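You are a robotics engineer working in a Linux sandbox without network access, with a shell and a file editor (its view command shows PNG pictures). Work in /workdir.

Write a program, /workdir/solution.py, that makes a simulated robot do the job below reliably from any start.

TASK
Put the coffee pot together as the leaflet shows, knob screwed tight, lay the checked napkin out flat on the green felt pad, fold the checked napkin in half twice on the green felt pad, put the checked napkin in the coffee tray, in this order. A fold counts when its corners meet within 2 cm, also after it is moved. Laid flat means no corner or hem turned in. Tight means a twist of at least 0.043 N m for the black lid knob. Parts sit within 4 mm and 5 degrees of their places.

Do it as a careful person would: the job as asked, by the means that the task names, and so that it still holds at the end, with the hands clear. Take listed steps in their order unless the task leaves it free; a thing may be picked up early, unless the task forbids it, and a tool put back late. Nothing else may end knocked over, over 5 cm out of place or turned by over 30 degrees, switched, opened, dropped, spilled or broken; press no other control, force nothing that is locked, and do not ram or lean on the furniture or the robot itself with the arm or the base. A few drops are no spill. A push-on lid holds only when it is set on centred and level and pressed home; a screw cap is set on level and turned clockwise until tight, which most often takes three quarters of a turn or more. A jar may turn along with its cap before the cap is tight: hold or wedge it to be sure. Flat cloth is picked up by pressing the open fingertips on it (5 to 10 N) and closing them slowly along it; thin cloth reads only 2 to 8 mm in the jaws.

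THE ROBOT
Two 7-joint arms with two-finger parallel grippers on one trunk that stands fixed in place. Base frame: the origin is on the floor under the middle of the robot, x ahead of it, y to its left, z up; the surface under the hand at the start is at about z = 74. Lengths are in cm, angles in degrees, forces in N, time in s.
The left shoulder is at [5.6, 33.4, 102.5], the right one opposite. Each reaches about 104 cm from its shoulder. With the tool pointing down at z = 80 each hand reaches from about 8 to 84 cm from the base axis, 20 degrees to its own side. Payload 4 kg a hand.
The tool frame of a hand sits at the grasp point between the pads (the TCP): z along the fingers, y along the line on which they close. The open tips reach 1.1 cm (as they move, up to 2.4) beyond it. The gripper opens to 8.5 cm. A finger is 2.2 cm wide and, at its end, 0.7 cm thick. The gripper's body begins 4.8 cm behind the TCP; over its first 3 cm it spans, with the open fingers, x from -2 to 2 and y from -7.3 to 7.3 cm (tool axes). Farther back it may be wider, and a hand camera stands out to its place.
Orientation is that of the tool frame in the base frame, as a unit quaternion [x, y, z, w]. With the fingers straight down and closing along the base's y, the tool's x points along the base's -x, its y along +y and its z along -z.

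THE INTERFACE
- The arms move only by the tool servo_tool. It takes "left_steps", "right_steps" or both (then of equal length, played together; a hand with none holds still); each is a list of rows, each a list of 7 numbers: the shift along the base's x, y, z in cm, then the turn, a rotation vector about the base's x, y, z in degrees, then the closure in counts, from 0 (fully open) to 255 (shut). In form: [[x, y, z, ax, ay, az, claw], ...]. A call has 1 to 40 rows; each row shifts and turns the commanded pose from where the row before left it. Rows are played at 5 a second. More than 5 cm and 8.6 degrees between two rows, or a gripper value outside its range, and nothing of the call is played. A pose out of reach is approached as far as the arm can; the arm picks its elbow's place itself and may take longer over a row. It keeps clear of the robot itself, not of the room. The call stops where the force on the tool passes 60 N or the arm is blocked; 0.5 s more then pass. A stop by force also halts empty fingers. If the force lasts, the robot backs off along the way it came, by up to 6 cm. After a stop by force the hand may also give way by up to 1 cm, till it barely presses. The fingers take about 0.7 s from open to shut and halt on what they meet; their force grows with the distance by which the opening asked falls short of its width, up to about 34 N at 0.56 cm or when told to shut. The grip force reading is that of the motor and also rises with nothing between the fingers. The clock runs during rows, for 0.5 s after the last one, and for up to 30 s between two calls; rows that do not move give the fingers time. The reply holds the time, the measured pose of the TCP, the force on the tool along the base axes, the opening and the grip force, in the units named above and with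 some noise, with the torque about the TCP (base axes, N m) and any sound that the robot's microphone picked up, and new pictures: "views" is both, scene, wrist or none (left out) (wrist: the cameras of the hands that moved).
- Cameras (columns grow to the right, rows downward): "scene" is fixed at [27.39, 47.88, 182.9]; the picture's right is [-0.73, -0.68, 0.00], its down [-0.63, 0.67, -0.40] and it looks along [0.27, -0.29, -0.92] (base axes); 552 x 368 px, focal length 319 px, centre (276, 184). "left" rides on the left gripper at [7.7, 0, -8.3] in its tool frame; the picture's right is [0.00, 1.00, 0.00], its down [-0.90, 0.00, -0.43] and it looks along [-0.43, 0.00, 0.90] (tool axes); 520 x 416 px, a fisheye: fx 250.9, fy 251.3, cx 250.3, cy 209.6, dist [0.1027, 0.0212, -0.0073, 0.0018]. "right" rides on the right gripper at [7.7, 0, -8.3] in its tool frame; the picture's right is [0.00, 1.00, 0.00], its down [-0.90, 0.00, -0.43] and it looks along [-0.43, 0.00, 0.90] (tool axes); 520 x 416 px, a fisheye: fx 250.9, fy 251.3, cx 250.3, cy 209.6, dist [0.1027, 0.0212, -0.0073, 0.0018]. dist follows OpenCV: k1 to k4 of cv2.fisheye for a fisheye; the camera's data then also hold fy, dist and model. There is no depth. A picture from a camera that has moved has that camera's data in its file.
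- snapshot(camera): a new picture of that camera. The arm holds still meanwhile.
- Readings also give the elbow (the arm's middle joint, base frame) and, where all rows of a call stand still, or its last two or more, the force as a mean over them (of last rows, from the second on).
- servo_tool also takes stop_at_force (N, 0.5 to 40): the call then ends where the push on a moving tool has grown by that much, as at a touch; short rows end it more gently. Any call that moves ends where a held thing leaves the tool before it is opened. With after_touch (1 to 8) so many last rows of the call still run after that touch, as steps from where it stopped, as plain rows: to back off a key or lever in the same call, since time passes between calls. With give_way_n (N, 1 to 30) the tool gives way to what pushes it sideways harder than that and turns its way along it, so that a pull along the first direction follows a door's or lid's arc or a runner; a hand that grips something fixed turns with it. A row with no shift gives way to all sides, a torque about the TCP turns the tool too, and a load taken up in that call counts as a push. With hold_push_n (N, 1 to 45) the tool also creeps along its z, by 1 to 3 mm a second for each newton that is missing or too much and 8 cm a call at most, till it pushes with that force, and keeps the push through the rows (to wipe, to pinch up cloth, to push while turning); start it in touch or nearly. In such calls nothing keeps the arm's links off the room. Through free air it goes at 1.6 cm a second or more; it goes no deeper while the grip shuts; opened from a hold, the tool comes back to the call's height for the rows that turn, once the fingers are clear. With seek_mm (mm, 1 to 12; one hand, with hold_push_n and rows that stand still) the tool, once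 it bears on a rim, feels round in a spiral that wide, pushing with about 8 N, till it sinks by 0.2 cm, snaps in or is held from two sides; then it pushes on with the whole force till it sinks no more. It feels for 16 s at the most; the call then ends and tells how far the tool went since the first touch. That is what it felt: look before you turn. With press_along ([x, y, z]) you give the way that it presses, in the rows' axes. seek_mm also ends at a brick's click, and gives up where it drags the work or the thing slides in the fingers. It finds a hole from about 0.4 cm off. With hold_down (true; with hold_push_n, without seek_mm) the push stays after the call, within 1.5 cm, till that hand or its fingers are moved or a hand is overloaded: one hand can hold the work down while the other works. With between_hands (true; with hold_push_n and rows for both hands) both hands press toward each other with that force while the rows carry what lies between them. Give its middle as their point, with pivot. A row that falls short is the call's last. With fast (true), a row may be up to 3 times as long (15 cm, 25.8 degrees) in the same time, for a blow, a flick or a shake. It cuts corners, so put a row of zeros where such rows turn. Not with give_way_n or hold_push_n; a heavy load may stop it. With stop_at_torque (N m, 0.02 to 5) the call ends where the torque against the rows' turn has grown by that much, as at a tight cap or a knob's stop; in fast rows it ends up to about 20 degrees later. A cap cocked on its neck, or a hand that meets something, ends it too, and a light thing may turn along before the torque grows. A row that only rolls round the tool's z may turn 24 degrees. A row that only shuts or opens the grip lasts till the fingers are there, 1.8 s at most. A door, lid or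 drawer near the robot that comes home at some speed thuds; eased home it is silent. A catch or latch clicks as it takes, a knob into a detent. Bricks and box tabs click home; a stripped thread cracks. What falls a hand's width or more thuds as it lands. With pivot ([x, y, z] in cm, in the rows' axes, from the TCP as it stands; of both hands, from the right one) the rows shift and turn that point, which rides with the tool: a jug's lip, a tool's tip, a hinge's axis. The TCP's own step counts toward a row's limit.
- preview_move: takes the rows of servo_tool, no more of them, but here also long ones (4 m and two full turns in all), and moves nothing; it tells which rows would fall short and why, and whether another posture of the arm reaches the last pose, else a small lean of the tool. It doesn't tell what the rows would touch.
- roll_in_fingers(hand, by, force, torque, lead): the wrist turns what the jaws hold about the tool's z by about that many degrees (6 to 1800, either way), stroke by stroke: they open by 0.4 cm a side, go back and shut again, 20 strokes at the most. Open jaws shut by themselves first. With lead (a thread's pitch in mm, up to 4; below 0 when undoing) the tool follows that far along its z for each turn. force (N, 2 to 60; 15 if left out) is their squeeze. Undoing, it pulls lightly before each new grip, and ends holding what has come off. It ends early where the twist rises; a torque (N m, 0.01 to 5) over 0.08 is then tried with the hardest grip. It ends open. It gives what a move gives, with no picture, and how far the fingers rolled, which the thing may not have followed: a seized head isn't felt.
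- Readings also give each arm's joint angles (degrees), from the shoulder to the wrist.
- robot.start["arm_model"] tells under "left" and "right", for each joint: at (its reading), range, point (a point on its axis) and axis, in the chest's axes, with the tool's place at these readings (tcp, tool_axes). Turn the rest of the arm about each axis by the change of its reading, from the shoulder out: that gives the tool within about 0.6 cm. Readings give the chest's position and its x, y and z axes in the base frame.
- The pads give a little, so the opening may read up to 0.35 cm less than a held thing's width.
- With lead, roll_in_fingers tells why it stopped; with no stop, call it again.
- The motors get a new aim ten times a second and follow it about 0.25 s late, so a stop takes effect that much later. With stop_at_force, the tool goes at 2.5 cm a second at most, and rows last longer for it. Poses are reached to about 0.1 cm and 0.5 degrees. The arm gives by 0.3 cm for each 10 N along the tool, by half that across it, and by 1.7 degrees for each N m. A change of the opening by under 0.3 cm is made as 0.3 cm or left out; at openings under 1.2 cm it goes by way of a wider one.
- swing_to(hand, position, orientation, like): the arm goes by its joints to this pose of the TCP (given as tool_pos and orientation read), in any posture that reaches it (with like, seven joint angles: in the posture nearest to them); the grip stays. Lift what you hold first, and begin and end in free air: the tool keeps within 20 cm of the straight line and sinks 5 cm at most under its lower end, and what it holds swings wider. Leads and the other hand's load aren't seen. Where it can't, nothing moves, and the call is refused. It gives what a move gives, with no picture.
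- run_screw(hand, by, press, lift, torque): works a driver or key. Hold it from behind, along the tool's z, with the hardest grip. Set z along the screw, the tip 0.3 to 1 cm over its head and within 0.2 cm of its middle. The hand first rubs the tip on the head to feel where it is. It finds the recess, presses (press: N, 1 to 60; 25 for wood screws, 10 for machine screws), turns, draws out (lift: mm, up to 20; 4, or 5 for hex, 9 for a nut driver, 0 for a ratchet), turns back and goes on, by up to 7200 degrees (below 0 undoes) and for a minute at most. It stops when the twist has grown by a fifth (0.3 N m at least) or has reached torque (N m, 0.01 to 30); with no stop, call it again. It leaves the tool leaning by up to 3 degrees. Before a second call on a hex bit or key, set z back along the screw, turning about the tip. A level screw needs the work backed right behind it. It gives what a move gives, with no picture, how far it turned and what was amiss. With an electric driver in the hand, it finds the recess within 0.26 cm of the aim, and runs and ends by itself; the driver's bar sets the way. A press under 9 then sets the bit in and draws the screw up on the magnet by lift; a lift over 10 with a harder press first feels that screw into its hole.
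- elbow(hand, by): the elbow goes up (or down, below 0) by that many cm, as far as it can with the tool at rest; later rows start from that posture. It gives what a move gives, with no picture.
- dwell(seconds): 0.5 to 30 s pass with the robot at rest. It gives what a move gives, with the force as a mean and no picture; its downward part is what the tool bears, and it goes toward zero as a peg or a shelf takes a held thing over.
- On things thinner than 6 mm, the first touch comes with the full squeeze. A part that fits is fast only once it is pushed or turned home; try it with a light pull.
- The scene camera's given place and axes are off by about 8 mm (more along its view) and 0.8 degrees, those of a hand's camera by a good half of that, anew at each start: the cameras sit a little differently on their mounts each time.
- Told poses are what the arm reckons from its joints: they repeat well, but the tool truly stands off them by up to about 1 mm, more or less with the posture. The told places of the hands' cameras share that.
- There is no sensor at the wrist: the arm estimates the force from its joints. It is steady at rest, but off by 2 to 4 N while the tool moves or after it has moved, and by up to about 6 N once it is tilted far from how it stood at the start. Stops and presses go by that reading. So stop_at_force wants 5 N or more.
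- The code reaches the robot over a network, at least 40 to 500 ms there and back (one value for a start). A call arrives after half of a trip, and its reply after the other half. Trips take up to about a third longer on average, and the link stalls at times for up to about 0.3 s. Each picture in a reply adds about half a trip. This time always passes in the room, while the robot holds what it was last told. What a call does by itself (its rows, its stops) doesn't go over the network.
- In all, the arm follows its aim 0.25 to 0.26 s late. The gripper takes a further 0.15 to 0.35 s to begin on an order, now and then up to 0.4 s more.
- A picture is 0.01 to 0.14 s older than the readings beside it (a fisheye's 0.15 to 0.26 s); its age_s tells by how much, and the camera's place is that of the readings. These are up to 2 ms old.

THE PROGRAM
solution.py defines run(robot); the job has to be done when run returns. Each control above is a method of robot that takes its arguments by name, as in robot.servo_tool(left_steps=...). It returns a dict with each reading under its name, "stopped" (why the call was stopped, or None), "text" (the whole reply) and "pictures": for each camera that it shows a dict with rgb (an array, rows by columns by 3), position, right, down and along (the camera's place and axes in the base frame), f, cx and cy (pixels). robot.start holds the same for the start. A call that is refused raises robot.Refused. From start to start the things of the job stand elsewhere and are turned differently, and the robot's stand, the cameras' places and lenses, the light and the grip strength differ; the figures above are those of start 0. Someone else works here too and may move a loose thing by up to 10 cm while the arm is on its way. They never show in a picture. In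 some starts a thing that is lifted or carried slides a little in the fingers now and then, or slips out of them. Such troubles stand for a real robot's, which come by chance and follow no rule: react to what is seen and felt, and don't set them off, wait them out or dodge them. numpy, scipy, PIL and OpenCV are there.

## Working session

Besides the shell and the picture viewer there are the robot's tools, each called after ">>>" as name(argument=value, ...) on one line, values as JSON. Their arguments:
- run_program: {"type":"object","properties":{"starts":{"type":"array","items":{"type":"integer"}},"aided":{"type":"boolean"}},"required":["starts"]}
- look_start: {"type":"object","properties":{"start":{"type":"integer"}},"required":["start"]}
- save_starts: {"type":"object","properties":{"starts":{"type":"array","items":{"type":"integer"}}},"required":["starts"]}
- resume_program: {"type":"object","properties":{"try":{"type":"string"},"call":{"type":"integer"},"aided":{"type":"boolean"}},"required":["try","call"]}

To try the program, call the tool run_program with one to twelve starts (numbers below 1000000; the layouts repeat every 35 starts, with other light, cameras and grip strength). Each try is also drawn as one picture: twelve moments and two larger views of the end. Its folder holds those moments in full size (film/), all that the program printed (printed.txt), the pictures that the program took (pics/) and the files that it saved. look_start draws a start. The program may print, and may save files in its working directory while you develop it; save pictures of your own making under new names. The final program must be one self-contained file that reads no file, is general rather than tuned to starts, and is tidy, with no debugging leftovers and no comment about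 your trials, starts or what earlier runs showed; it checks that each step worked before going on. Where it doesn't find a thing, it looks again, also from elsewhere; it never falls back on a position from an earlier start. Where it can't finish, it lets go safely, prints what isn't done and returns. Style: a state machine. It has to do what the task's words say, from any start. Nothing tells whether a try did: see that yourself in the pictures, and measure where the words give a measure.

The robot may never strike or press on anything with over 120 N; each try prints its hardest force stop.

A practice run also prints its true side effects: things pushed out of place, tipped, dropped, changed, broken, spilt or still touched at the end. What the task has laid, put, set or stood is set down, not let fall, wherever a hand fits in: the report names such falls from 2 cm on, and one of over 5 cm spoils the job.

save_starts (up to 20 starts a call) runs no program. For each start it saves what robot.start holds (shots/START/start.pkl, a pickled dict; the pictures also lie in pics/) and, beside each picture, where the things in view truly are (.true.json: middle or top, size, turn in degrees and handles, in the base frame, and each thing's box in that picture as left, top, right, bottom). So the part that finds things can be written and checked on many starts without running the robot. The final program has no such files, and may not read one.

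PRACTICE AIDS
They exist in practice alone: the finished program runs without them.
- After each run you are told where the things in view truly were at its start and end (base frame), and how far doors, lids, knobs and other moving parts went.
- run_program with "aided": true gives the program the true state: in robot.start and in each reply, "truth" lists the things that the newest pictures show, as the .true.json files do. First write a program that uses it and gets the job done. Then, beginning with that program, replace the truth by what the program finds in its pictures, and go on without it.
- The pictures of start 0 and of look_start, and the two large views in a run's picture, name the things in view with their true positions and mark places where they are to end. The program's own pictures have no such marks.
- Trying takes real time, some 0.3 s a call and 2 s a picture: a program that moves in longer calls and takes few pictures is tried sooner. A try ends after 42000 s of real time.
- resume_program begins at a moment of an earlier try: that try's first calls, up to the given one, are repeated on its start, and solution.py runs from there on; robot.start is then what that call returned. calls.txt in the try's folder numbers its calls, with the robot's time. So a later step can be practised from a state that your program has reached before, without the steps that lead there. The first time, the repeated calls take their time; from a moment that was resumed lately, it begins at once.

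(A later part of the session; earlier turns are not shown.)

```bash
cd /workdir; wc -l src/*; ls dev; ls runs | tail -30
```

```text
    70 src/a_geom.py
   149 src/b_view.py
   253 src/c_arm.py
    96 src/d_table.py
   134 src/e_parts.py
   160 src/f_cloth.py
   459 src/m_job.py
   289 src/n_cloth.py
   295 src/o_fold.py
    66 src/y_run.py
    74 src/z_dev.py
  2045 total
base0.py
cam0.py
cs.sh
e1.py
e10.py
e11.py
e12.py
e13.py
e2.py
e3.py
e4.py
e5.py
e6.py
e7.py
e8.py
e9.py
ed.py
kin.py
l2.sh
last.sh
ld.py
lg.sh
lib.py
mk.sh
mont.py
mounts.pkl
o.png
o1.png
o2.png
o_fold_hang.py
orth.py
q.sh
res.sh
rng.sh
show.sh
src_bak1
src_bak2
src_bak3
src_bak4
src_bak5
src_bak6
src_bak7
t_all.py
t_ar.py
t_as.py
t_b.py
t_c.py
t_cal.py
t_close.py
t_corner.py
t_curl.py
t_edge.py
t_f.py
t_fl.py
t_fo.py
t_ft.py
t_ft2.py
t_heap.py
t_held.py
t_hm.py
t_hv.py
t_ir.py
t_kn.py
t_lat.py
t_lat2.py
t_lat3.py
t_leaf.py
t_lf.py
t_lo.py
t_ly.py
t_m.py
t_mv.py
t_one.py
t_p2.py
t_p3.py
t_p4.py
t_p5.py
t_p6.py
t_p7.py
t_parts.py
t_pat.py
t_pd.py
t_pf.py
t_pinch.py
t_pk.py
t_plan.py
t_ps.py
t_quad.py
t_rp.py
t_sag.py
t_seq.py
t_sh.py
t_side.py
t_sl.py
t_sm.py
t_sp.py
t_sq.py
t_st.py
t_sv.py
t_tc.py
t_ti.py
t_tip.py
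t_tm.py
t_tmp.py
t_tow.py
t_tq.py
t_tr.py
t_tray.py
t_tw2.py
t_tz.py
t_wall.py
tr.sh
x1.py
x2.py
x3.py
x4.py
x5.py
x6.py
x7.py
x8.py
x9.py
x_asm.py
x_cloth.py
x_full.py
x_sv.py
x_tp.py
xb.py
xc.py
xf.py
xr.py
097_start108
097_start109
097_start110
097_start111
097_start112
097_start14
097_start5
097_start70
097_start74
098_start108
098_start109
098_start112
099_start108
099_start109
099_start112
099_start113
099_start114
099_start115
099_start116
099_start117
099_start118
099_start119
099_start120
099_start5
100_start121
100_start122
100_start123
100_start124
100_start140
100_start74
```

View /workdir/dev/o.png

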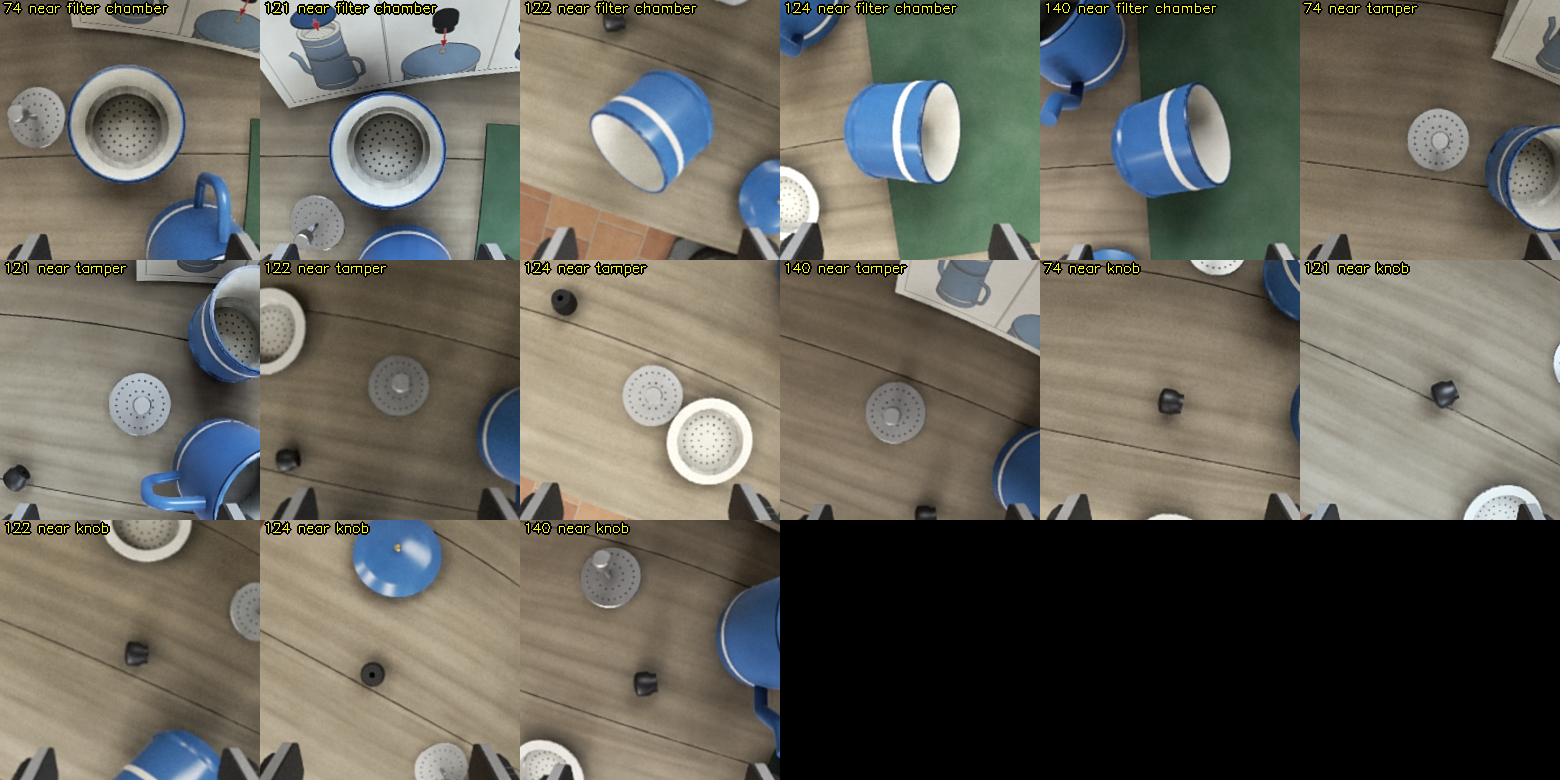

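```bash
cd /workdir; cat src/a_geom.py src/b_view.py src/c_arm.py
```

```text
"""Puts the coffee pot together, then spreads, folds and stows the checked napkin.

Lengths are in cm, angles in degrees, forces in N, all in the robot's base frame.
The file runs from the ground up: geometry, cameras, arms, perception, and last the
state machine that does the job.
"""
import contextlib
import itertools
from collections import Counter, namedtuple

import cv2
import numpy as np
from scipy import ndimage
from scipy.optimize import least_squares
from scipy.spatial.transform import Rotation

TABLE = 74.0
PAD_TOP = TABLE + 0.4
TABLE_EDGE = -22.0  # from the middle of the pad
UP = np.array([0.0, 0.0, 1.0])


# ---------------------------------------------------------------- geometry

def norm(v):
    return np.linalg.norm(v, axis=-1)


def unit(v):
    v = np.asarray(v, float)
    return v / (norm(v)[..., None] + 1e-12)


def heading(angle):
    """Unit vector(s) in the plane."""
    return np.stack([np.cos(np.radians(angle)), np.sin(np.radians(angle))], -1)


def bearing(v):
    v = np.asarray(v, float)
    return np.degrees(np.arctan2(v[..., 1], v[..., 0]))


def wrap(angle, period=360.0):
    return (angle + period / 2) % period - period / 2


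def at(xy, z):
    """The point(s) over xy at height z."""
    xy = np.asarray(xy, float)[..., :2]
    return np.concatenate([xy, np.broadcast_to(z, xy.shape[:-1])[..., None]], -1)


def turn(rotvec):
    return Rotation.from_rotvec(rotvec, degrees=True).as_matrix()


def rotvec_of(matrix):
    return Rotation.from_matrix(matrix).as_rotvec(degrees=True)


def attitude(yaw, lean=(0.0, 0.0)):
    """Tool axes with the camera toward yaw and the fingers swung from straight down by lean."""
    return turn([lean[1], -lean[0], 0.0]) @ turn(UP * yaw) @ np.diag([1.0, -1.0, -1.0])


def yaw_and_lean(axes):
    """Inverse of attitude."""
    lean = unit(axes[:2, 2]) * np.degrees(np.arccos(np.clip(-axes[2, 2], -1, 1)))
    return float(bearing(turn([-lean[1], lean[0], 0.0]) @ axes[:, 0])), lean


# ---------------------------------------------------------------- the hand and its camera

OPEN, SHUT = 8.53, 0.0
CAMERA_AT = np.array([7.7, 0.0, -8.3])

Goal = namedtuple("Goal", "pos axes gap", defaults=(None, None, None))


def tip_length(gap):
    """How far the fingertips reach beyond the TCP: they swing on links of 5.7 cm."""
    return 2.4 - 5.715 + np.sqrt(5.715 ** 2 - (gap / 2 - 0.62) ** 2)


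def box_points(xs, ys, zs, count=3):
    return np.array(list(itertools.product(*(np.linspace(*span, count) for span in (xs, ys, zs)))))


def gripper_solids(gap, count=3):
    """Convex pieces of the gripper as points in the tool frame: body, fingertips, fingers and links."""
    half, tip = gap / 2, tip_length(gap)
    solids = [box_points((-3.2, 3.2), (-4.0, 4.0), (-12.0, -7.0), count)]
    for side in ([1, 1, 1], [1, -1, 1]):
        knuckle = box_points((-1.5, 1.5), (half, half + 3.0), (tip - 5.8, tip - 4.2), count)
        solids += [side * box_points((-1.1, 1.1), (half, half + 0.8), (tip - 4.0, tip), count),
                   side * np.r_[box_points((-1.1, 1.1), (half, half + 1.4), (tip - 2.5, tip - 1.5), count), knuckle],
                   side * np.r_[box_points((-2.0, 2.0), (0.6, 6.8), (-9.5, -8.0), count), knuckle]]
    return solids


class View:
    """A picture from a hand's fisheye camera, with the correction of that camera's mount."""

    def __init__(self, picture, arm):
        self.rgb = np.ascontiguousarray(picture["rgb"], np.uint8)
        self.focal = np.array([picture["f"], picture["fy"]])
        self.middle = np.array([picture["cx"], picture["cy"]]) - 0.5
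        self.lens = np.r_[np.array(picture["dist"])[::-1], 1.0]
        u, _, v = np.linalg.svd(np.c_[picture["right"], picture["down"], picture["along"]])
        self.told = np.array(picture["position"], float), u @ v
        self.tool = Goal(arm.pos, arm.axes, arm.gap)
        self.remount(arm.mount)
        self.mask_hand(4 if arm.mount.any() else 20)

    def remount(self, mount):
        """mount: shift (cm) and turn (degrees) of the camera from its told place, in its own axes."""
        origin, axes = self.told
        self.origin, self.axes = origin + axes @ mount[:3], axes @ turn(mount[3:])

    def mask_hand(self, margin):
        """Marks the pixels that show the room and not the camera's own gripper."""
        self.free = np.zeros(self.rgb.shape[:2], np.uint8)
        cv2.circle(self.free, tuple(map(int, self.middle)), int(1.17 * self.focal[0]), 1, -1)
        for solid in gripper_solids(self.tool.gap, 4):
            hull = cv2.convexHull(self.project(self.tool.pos + solid @ self.tool.axes.T).astype(np.int32))
            cv2.fillConvexPoly(self.free, hull, 0)
            cv2.polylines(self.free, [hull], True, 0, 2 * margin)

    def project(self, points):
        local = (np.asarray(points, float) - self.origin) @ self.axes
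        off_axis = norm(local[..., :2]) + 1e-9
        angle = np.minimum(np.arctan2(off_axis, local[..., 2]), 1.5)
        radius = angle * np.polyval(self.lens, angle ** 2)
        return local[..., :2] * (radius / off_axis)[..., None] * self.focal + self.middle

    def rays(self, pixels):
        flat = (np.asarray(pixels, float) - self.middle) / self.focal
        angles = np.linspace(0, 1.5, 1500)
        angle = np.interp(norm(flat), angles * np.polyval(self.lens, angles ** 2), angles)
        return np.concatenate([unit(flat) * np.sin(angle)[..., None], np.cos(angle)[..., None]], -1) @ self.axes.T

    def on_plane(self, pixels, z):
        rays = self.rays(pixels)
        return self.origin + rays * ((z - self.origin[2]) / rays[..., 2])[..., None]

    def colours(self, points):
        """The colours at a two-dimensional array of points, and which of them are in sight."""
        pixels = self.project(points).astype(np.float32)
        rgb = cv2.remap(self.rgb.astype(np.float32), pixels, None, cv2.INTER_LINEAR, borderMode=cv2.BORDER_REPLICATE)
        return rgb, cv2.remap(self.free, pixels, None, cv2.INTER_NEAREST) > 0


class Chart:
    """A square raster over the table: rows run along x, columns along y."""

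    def __init__(self, centre, half, cell):
        self.cell = cell
        self.corner = np.asarray(centre, float)[:2] - half
        self.xy = self.place(np.moveaxis(np.indices((int(2 * half / cell) + 1,) * 2), 0, -1))

    def place(self, index):
        return self.corner + np.asarray(index) * self.cell

    def read(self, layer, xy):
        """A layer's values at the given places; zero beyond the chart."""
        index = (np.asarray(xy)[..., :2] - self.corner) / self.cell
        values = ndimage.map_coordinates(np.asarray(layer, np.float32), index.reshape(-1, 2).T, order=1)
        return values.reshape(index.shape[:-1])

    def blur(self, layer, sigma):
        return cv2.GaussianBlur(np.asarray(layer, np.float32), (0, 0), sigma / self.cell)

    def depth(self, mask):
        """How far inside the mask each cell lies."""
        return self.cell * cv2.distanceTransform(mask.astype(np.uint8), cv2.DIST_L2, 5)

    def peak(self, layer):
        index = np.unravel_index(np.argmax(layer), layer.shape)
        return self.place(index), float(layer[index])


def lightness(rgb):
    return np.log(rgb.mean(-1) + 15)


def blueness(rgb):
    return (rgb[..., 2] - rgb[..., 0]) / (rgb[..., 2] + rgb[..., 0] + 30)


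def greenness(rgb):
    return (rgb[..., 1] - np.maximum(rgb[..., 0], rgb[..., 2] * 0.9)) / (rgb[..., 1] + 20)


def redness(rgb):
    return (rgb[..., 0] + rgb[..., 2] - 2 * rgb[..., 1]) / (rgb.sum(-1) + 45)


def yellowness(rgb):
    return (rgb[..., 1] - rgb[..., 2]) / (rgb[..., 1] + rgb[..., 2] + 30)


def largest(mask):
    labels, count = ndimage.label(mask)
    return labels == 1 + np.argmax(np.bincount(labels.ravel(), minlength=2)[1:]) if count else mask


def falling_edges(view, points, outward, reach, feature, least):
    """Pixels where the feature drops most along short lines through the points, and which lines have one."""
    offsets = np.linspace(-reach, reach, 41)
    rgb, seen = view.colours(points[:, None] + offsets[:, None] * outward[:, None])
    pixel = norm(points.mean(0) - view.origin) / view.focal[0]
    sigma = max(0.8 * pixel / (offsets[1] - offsets[0]), 0.7)
    drop = -2.5 * sigma * ndimage.gaussian_filter1d(feature(rgb), sigma, axis=1, order=1, mode="nearest")
    best = np.argmax(drop[:, 1:-1], 1) + 1
    before, top, after = (drop[np.arange(len(best)), best + k] for k in (-1, 0, 1))
    fine = best + np.clip(0.5 * (after - before) / np.maximum(2 * top - before - after, 1e-9), -1, 1)
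    found = seen.all(1) & (top > least) & (top >= before) & (top >= after)
    return view.project(points + np.interp(fine, range(41), offsets)[:, None] * outward), found


# ---------------------------------------------------------------- arms

WRIST_AND_CAMERA = np.concatenate([box_points((5.0, 10.3), (-2.5, 2.5), (-13.0, -7.0)),
                                   box_points((4.0, 8.0), (-4.5, 4.5), (-22.0, -15.0))]
                                  + [at(4.6 * heading(np.arange(0, 360, 45)), z) for z in range(-35, -10, 4)])


class Trouble(Exception):
    """A step did not go as planned."""


class Spoilt(Exception):
    """The napkin is in disorder, and has to be laid out anew."""


def counts(gap):
    return float(np.clip(255 * (1 - gap / OPEN), 0, 255))


class Arm:
    """One arm's latest readings, and what it can reach."""

    def __init__(self, name, start):
        self.name = name
        self.side = 1 if name == "left" else -1
        model = start["arm_model"][name]
        joints = np.array(model["point"], float)
        self.shoulder = np.array(start["chest position"]) + at(joints[0], joints[1][2])
        self.upper, self.fore = norm(joints[3] - joints[1]), norm(joints[5] - joints[3])
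        self.hand = norm(np.array(model["tcp"]) - joints[5])
        self.mount = np.zeros(6)
        self.read(start)
        self.asked_gap = self.gap if start[name + "_grip_force"] < 5 else SHUT

    def read(self, reply):
        self.pos = np.array(reply[self.name + "_tool_pos"], float)
        self.axes = Rotation.from_quat(reply[self.name + "_orientation"]).as_matrix()
        self.force = np.array(reply[self.name + "_contact_force"], float)
        self.torque = np.array(reply[self.name + "_torque"], float)
        self.gap = reply[self.name + "_finger_gap"]
        self.joints = np.array(reply[self.name + "_joint angles"], float)

    @property
    def goal(self):
        return Goal(self.pos, self.axes, self.asked_gap)

    @property
    def fingertips(self):
        return self.pos + tip_length(self.gap) * self.axes[:, 2]

    def outward(self, point):
        return unit(np.asarray(point)[:2] - self.shoulder[:2])

    def unwound(self, yaw, pos, lean=(0.0, 0.0)):
        """The same yaw, within the half turn that the wrist has on either side."""
        axes = attitude(0.0, lean)
        elbow, wrist = self.forearm(Goal(at(pos, pos[2] if len(pos) > 2 else TABLE), axes))
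        middle = -bearing((wrist - elbow) @ axes)
        return middle + wrap(yaw - middle)

    def forearm(self, goal):
        """Where elbow and wrist are at the goal, with the elbow up."""
        wrist = goal.pos - self.hand * goal.axes[:, 2]
        span = wrist - self.shoulder
        along = (norm(span) ** 2 + self.upper ** 2 - self.fore ** 2) / (2 * norm(span))
        lift = np.cross(unit(span), unit(np.cross(UP, span)))
        return self.shoulder + along * unit(span) + np.sqrt(max(self.upper ** 2 - along ** 2, 0)) * lift, wrist

    def posture(self, goal):
        """The joint angles at the goal, with the elbow up."""
        elbow, wrist = self.forearm(goal)
        upper, fore, tool = unit(elbow - self.shoulder), unit(wrist - elbow), goal.axes[:, 2]
        out = at(self.outward(wrist), 0)
        left = np.cross(UP, out)
        pitches = [bearing([link[2], link @ out]) % 360 for link in (upper, fore)]
        twists = -self.side * np.array([bearing(out), -bearing([tool @ np.cross(left, fore), tool @ left]), bearing(fore @ goal.axes)])
        return [twists[0], wrap(pitches[0]), 0, wrap(pitches[1] - pitches[0]), twists[1], np.degrees(np.arccos(tool @ fore)), twists[2]]

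    def slack(self, goal):
        """Margin to the arm's nearest limit; 3 degrees count as 1 cm."""
        elbow, wrist = self.forearm(goal)
        span = wrist - self.shoulder
        forearm = unit(wrist - elbow) @ goal.axes
        bend, roll = np.degrees(np.arccos(np.clip(forearm[2], -1, 1))), abs(bearing(forearm))
        return min(self.upper + self.fore - 0.5 - norm(span), norm(span) - 25, norm(span[:2]) - 18,
                   (113 - bend) / 3, (bend - 12) / 3, (165 - roll) / 3)

    def outline(self, goal, load=None):
        """Points on forearm and hand at the goal, and on the load, which is given in the tool frame."""
        local = np.concatenate(gripper_solids(goal.gap) + [WRIST_AND_CAMERA] + ([] if load is None else [load]))
        forearm = np.linspace(*self.forearm(goal), 7)[:, None] + 4.5 * np.r_[np.eye(3), -np.eye(3)]
        return np.r_[goal.pos + local @ goal.axes.T, forearm.reshape(-1, 3)]

    def within_reach(self, goal):
        """The goal, drawn in toward the shoulder if the arm is too short for it."""
        span = goal.pos - self.hand * goal.axes[:, 2] - self.shoulder
        level = np.sqrt(max((self.upper + self.fore - 1.0) ** 2 - span[2] ** 2, 0))
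        return goal._replace(pos=goal.pos - at(unit(span[:2]), 0) * max(norm(span[:2]) - level, 0))


def goals_between(arm, start, goal, count):
    """Even steps from one full goal to another, turning the way that the wrist allows."""
    ends = []
    for end in (start, goal):
        yaw, lean = yaw_and_lean(end.axes)
        ends.append(np.r_[end.pos, arm.unwound(yaw, end.pos, lean), lean, end.gap])
    return [Goal(step[:3], attitude(step[3], step[4:6]), step[6]) for step in np.linspace(*ends, count + 1)]


def rows_between(arm, start, goal, count):
    return [[*map(float, then.pos - now.pos), *map(float, rotvec_of(then.axes @ now.axes.T)), counts(then.gap)]
            for now, then in itertools.pairwise(goals_between(arm, start, goal, count))]


def room_between(goals):
    """The room between the two arms at {arm: goal}, beyond what the robot keeps between its links."""
    if len(goals) < 2:
        return np.inf
    hands = [arm.outline(goal)[::2] for arm, goal in goals.items()]
    links = [np.concatenate([np.linspace(*ends, 12) for ends in itertools.pairwise(
        [arm.shoulder, *arm.forearm(goal), goal.pos - 14 * goal.axes[:, 2]])]) for arm, goal in goals.items()]
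    return min(norm(hands[0][:, None] - hands[1]).min() - 2.3, norm(links[0][:, None] - links[1]).min() - 15)


class Room:
    """Where things were last seen. The hands must keep clear of posts (upright cylinders), the leaflet and the tray's walls."""

    def __init__(self):
        self.pad = self.tray = self.napkin = None
        self.posts = {}

    def ground(self, xy):
        return PAD_TOP if self.pad.beyond(xy) < 0 else TRAY_FLOOR if self.tray.beyond(xy) < 0 else TABLE

    def clearance(self, points, ignore=()):
        least = 10.0
        for name, posts in self.posts.items():
            for xy, radius, top in () if name in ignore else posts:
                aside, above = norm(points[:, :2] - xy[:2]) - radius, points[:, 2] - top
                least = min(least, np.maximum(aside, above).min())
        if self.pad is not None:
            x, y, z = (points - at(self.pad.centre, TABLE)).T
            least = min(least, np.max([25 + 0.35 * z - x, np.abs(y - 18) - 30, z - 27], 0).min())
        if self.tray is not None and "tray" not in ignore:
            least = min(least, np.maximum(np.abs(self.tray.beyond(points) + 0.3) - 0.3, points[:, 2] - TRAY_RIM).min())
        return least


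class Rig:
    """The robot's controls, in terms of goals in the base frame."""

    def __init__(self, robot):
        self.robot = robot
        self.room = Room()
        self.left, self.right = self.arms = Arm("left", robot.start), Arm("right", robot.start)

    def other(self, arm):
        return self.right if arm is self.left else self.left

    def call(self, control, **arguments):
        reply = getattr(self.robot, control)(**arguments)
        for arm in self.arms:
            arm.read(reply)
        return reply

    def play(self, rows, **options):
        """Plays {arm: rows}; returns why the robot stopped early, or None."""
        for first in range(0, len(next(iter(rows.values()))), 40):
            batch = {arm: own[first:first + 40] for arm, own in rows.items()}
            reply = self.call("servo_tool", **{arm.name + "_steps": own for arm, own in batch.items()}, **options)
            for arm, own in batch.items():
                arm.asked_gap = OPEN * (1 - own[-1][6] / 255)
            if reply["stopped"]:
                return reply["stopped"]
        return None

    def move(self, paths, step=4.5, rest=0, **options):
        """Leads each arm of {arm: goals} through its goals, in step; what a goal leaves out stays."""
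        now = {arm: arm.goal for arm in paths}
        rows = {arm: [] for arm in paths}
        for goals in zip(*paths.values()):
            then = {arm: Goal(*(old if new is None else new for old, new in zip(now[arm], goal)))
                    for arm, goal in zip(paths, goals)}
            trial = np.concatenate([rows_between(arm, now[arm], then[arm], 4) for arm in paths])
            count = int(4 * max(norm(trial[:, :3]).max() / step, norm(trial[:, 3:6]).max() / min(3 * step, 8))) + 1
            for arm in paths:
                rows[arm] += rows_between(arm, now[arm], then[arm], count)
            now = then
        for arm in paths:
            rows[arm] += [[0.0] * 6 + [counts(now[arm].gap)]] * rest
        stopped = self.play(rows, **options)
        if not stopped and any(norm(arm.pos - now[arm].pos) > 1.0 for arm in paths):
            return "the move fell short"
        return stopped

    def go(self, paths, **options):
        """A move that has to arrive."""
        stopped = self.move(paths, **options)
        if stopped:
            raise Trouble(stopped)

    def settle(self, arm, goal, step=1.0):
        """Ends exactly at the goal: after a push, the first move is off by what the arm gave."""
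        for _ in range(3):
            self.move({arm: [goal]}, step=step, rest=1)
            if norm(arm.pos - goal.pos) < 0.12:
                break

    def route(self, arm, goal, load=None, ignore=()):
        """Goals that lead up, across and down to the goal, as low as what stands between allows."""
        def margin(here):
            return min(self.room.clearance(arm.outline(here, load), ignore), arm.slack(here) + 2, 2.0)

        def worst(start, end):
            return min(map(margin, goals_between(arm, start, end, 5 + int(norm(end.pos - start.pos) / 3))))

        start = arm.goal
        if margin(goal) > 0.3 and arm.slack(goal) > -0.6:
            for height in min(start.pos[2], goal.pos[2]) + np.arange(0, 40, 3.0):
                first, second = (arm.within_reach(end._replace(pos=at(end.pos, max(end.pos[2], height))))
                                 for end in (start, goal))
                if (worst(first, second) > max(min(margin(start), margin(goal)) - 0.3, 0.3)
                        and worst(start, first) > min(margin(start) - 0.3, 0.5) and worst(second, goal) > 0.3):
                    return [first, second, goal]
        raise Trouble("no clear way for the %s hand" % arm.name)

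    def travel(self, arm, goal, load=None, ignore=(), step=4.5):
        self.go({arm: self.route(arm, goal, load, ignore)}, step=step, rest=2)

    def look(self, arm, goal):
        self.travel(arm, arm.within_reach(goal))
        return self.picture(arm)

    def grip(self, arm, gap):
        return self.play({arm: [[0.0] * 6 + [counts(gap)]]})

    def swing(self, arm, goal):
        """Goes by the joints to the goal, with the elbow up."""
        self.call("swing_to", hand=arm.name, position=[float(c) for c in goal.pos],
                  orientation=[float(c) for c in Rotation.from_matrix(goal.axes).as_quat()],
                  like=[float(angle) for angle in arm.posture(goal)])

    def picture(self, arm):
        return View(self.robot.snapshot(camera=arm.name)["pictures"][arm.name], arm)


def viewpoint(target, distance, yaw=0.0, lean=None):
    """A goal that shows the target in the middle of the part of the picture that the fingers leave free."""
    axes = attitude(yaw, 14 * heading(yaw) if lean is None else lean)
    sight = np.array([-np.sin(np.radians(14)), 0.0, np.cos(np.radians(14))])
    return Goal(target - axes @ (CAMERA_AT + distance * sight), axes, OPEN)
```

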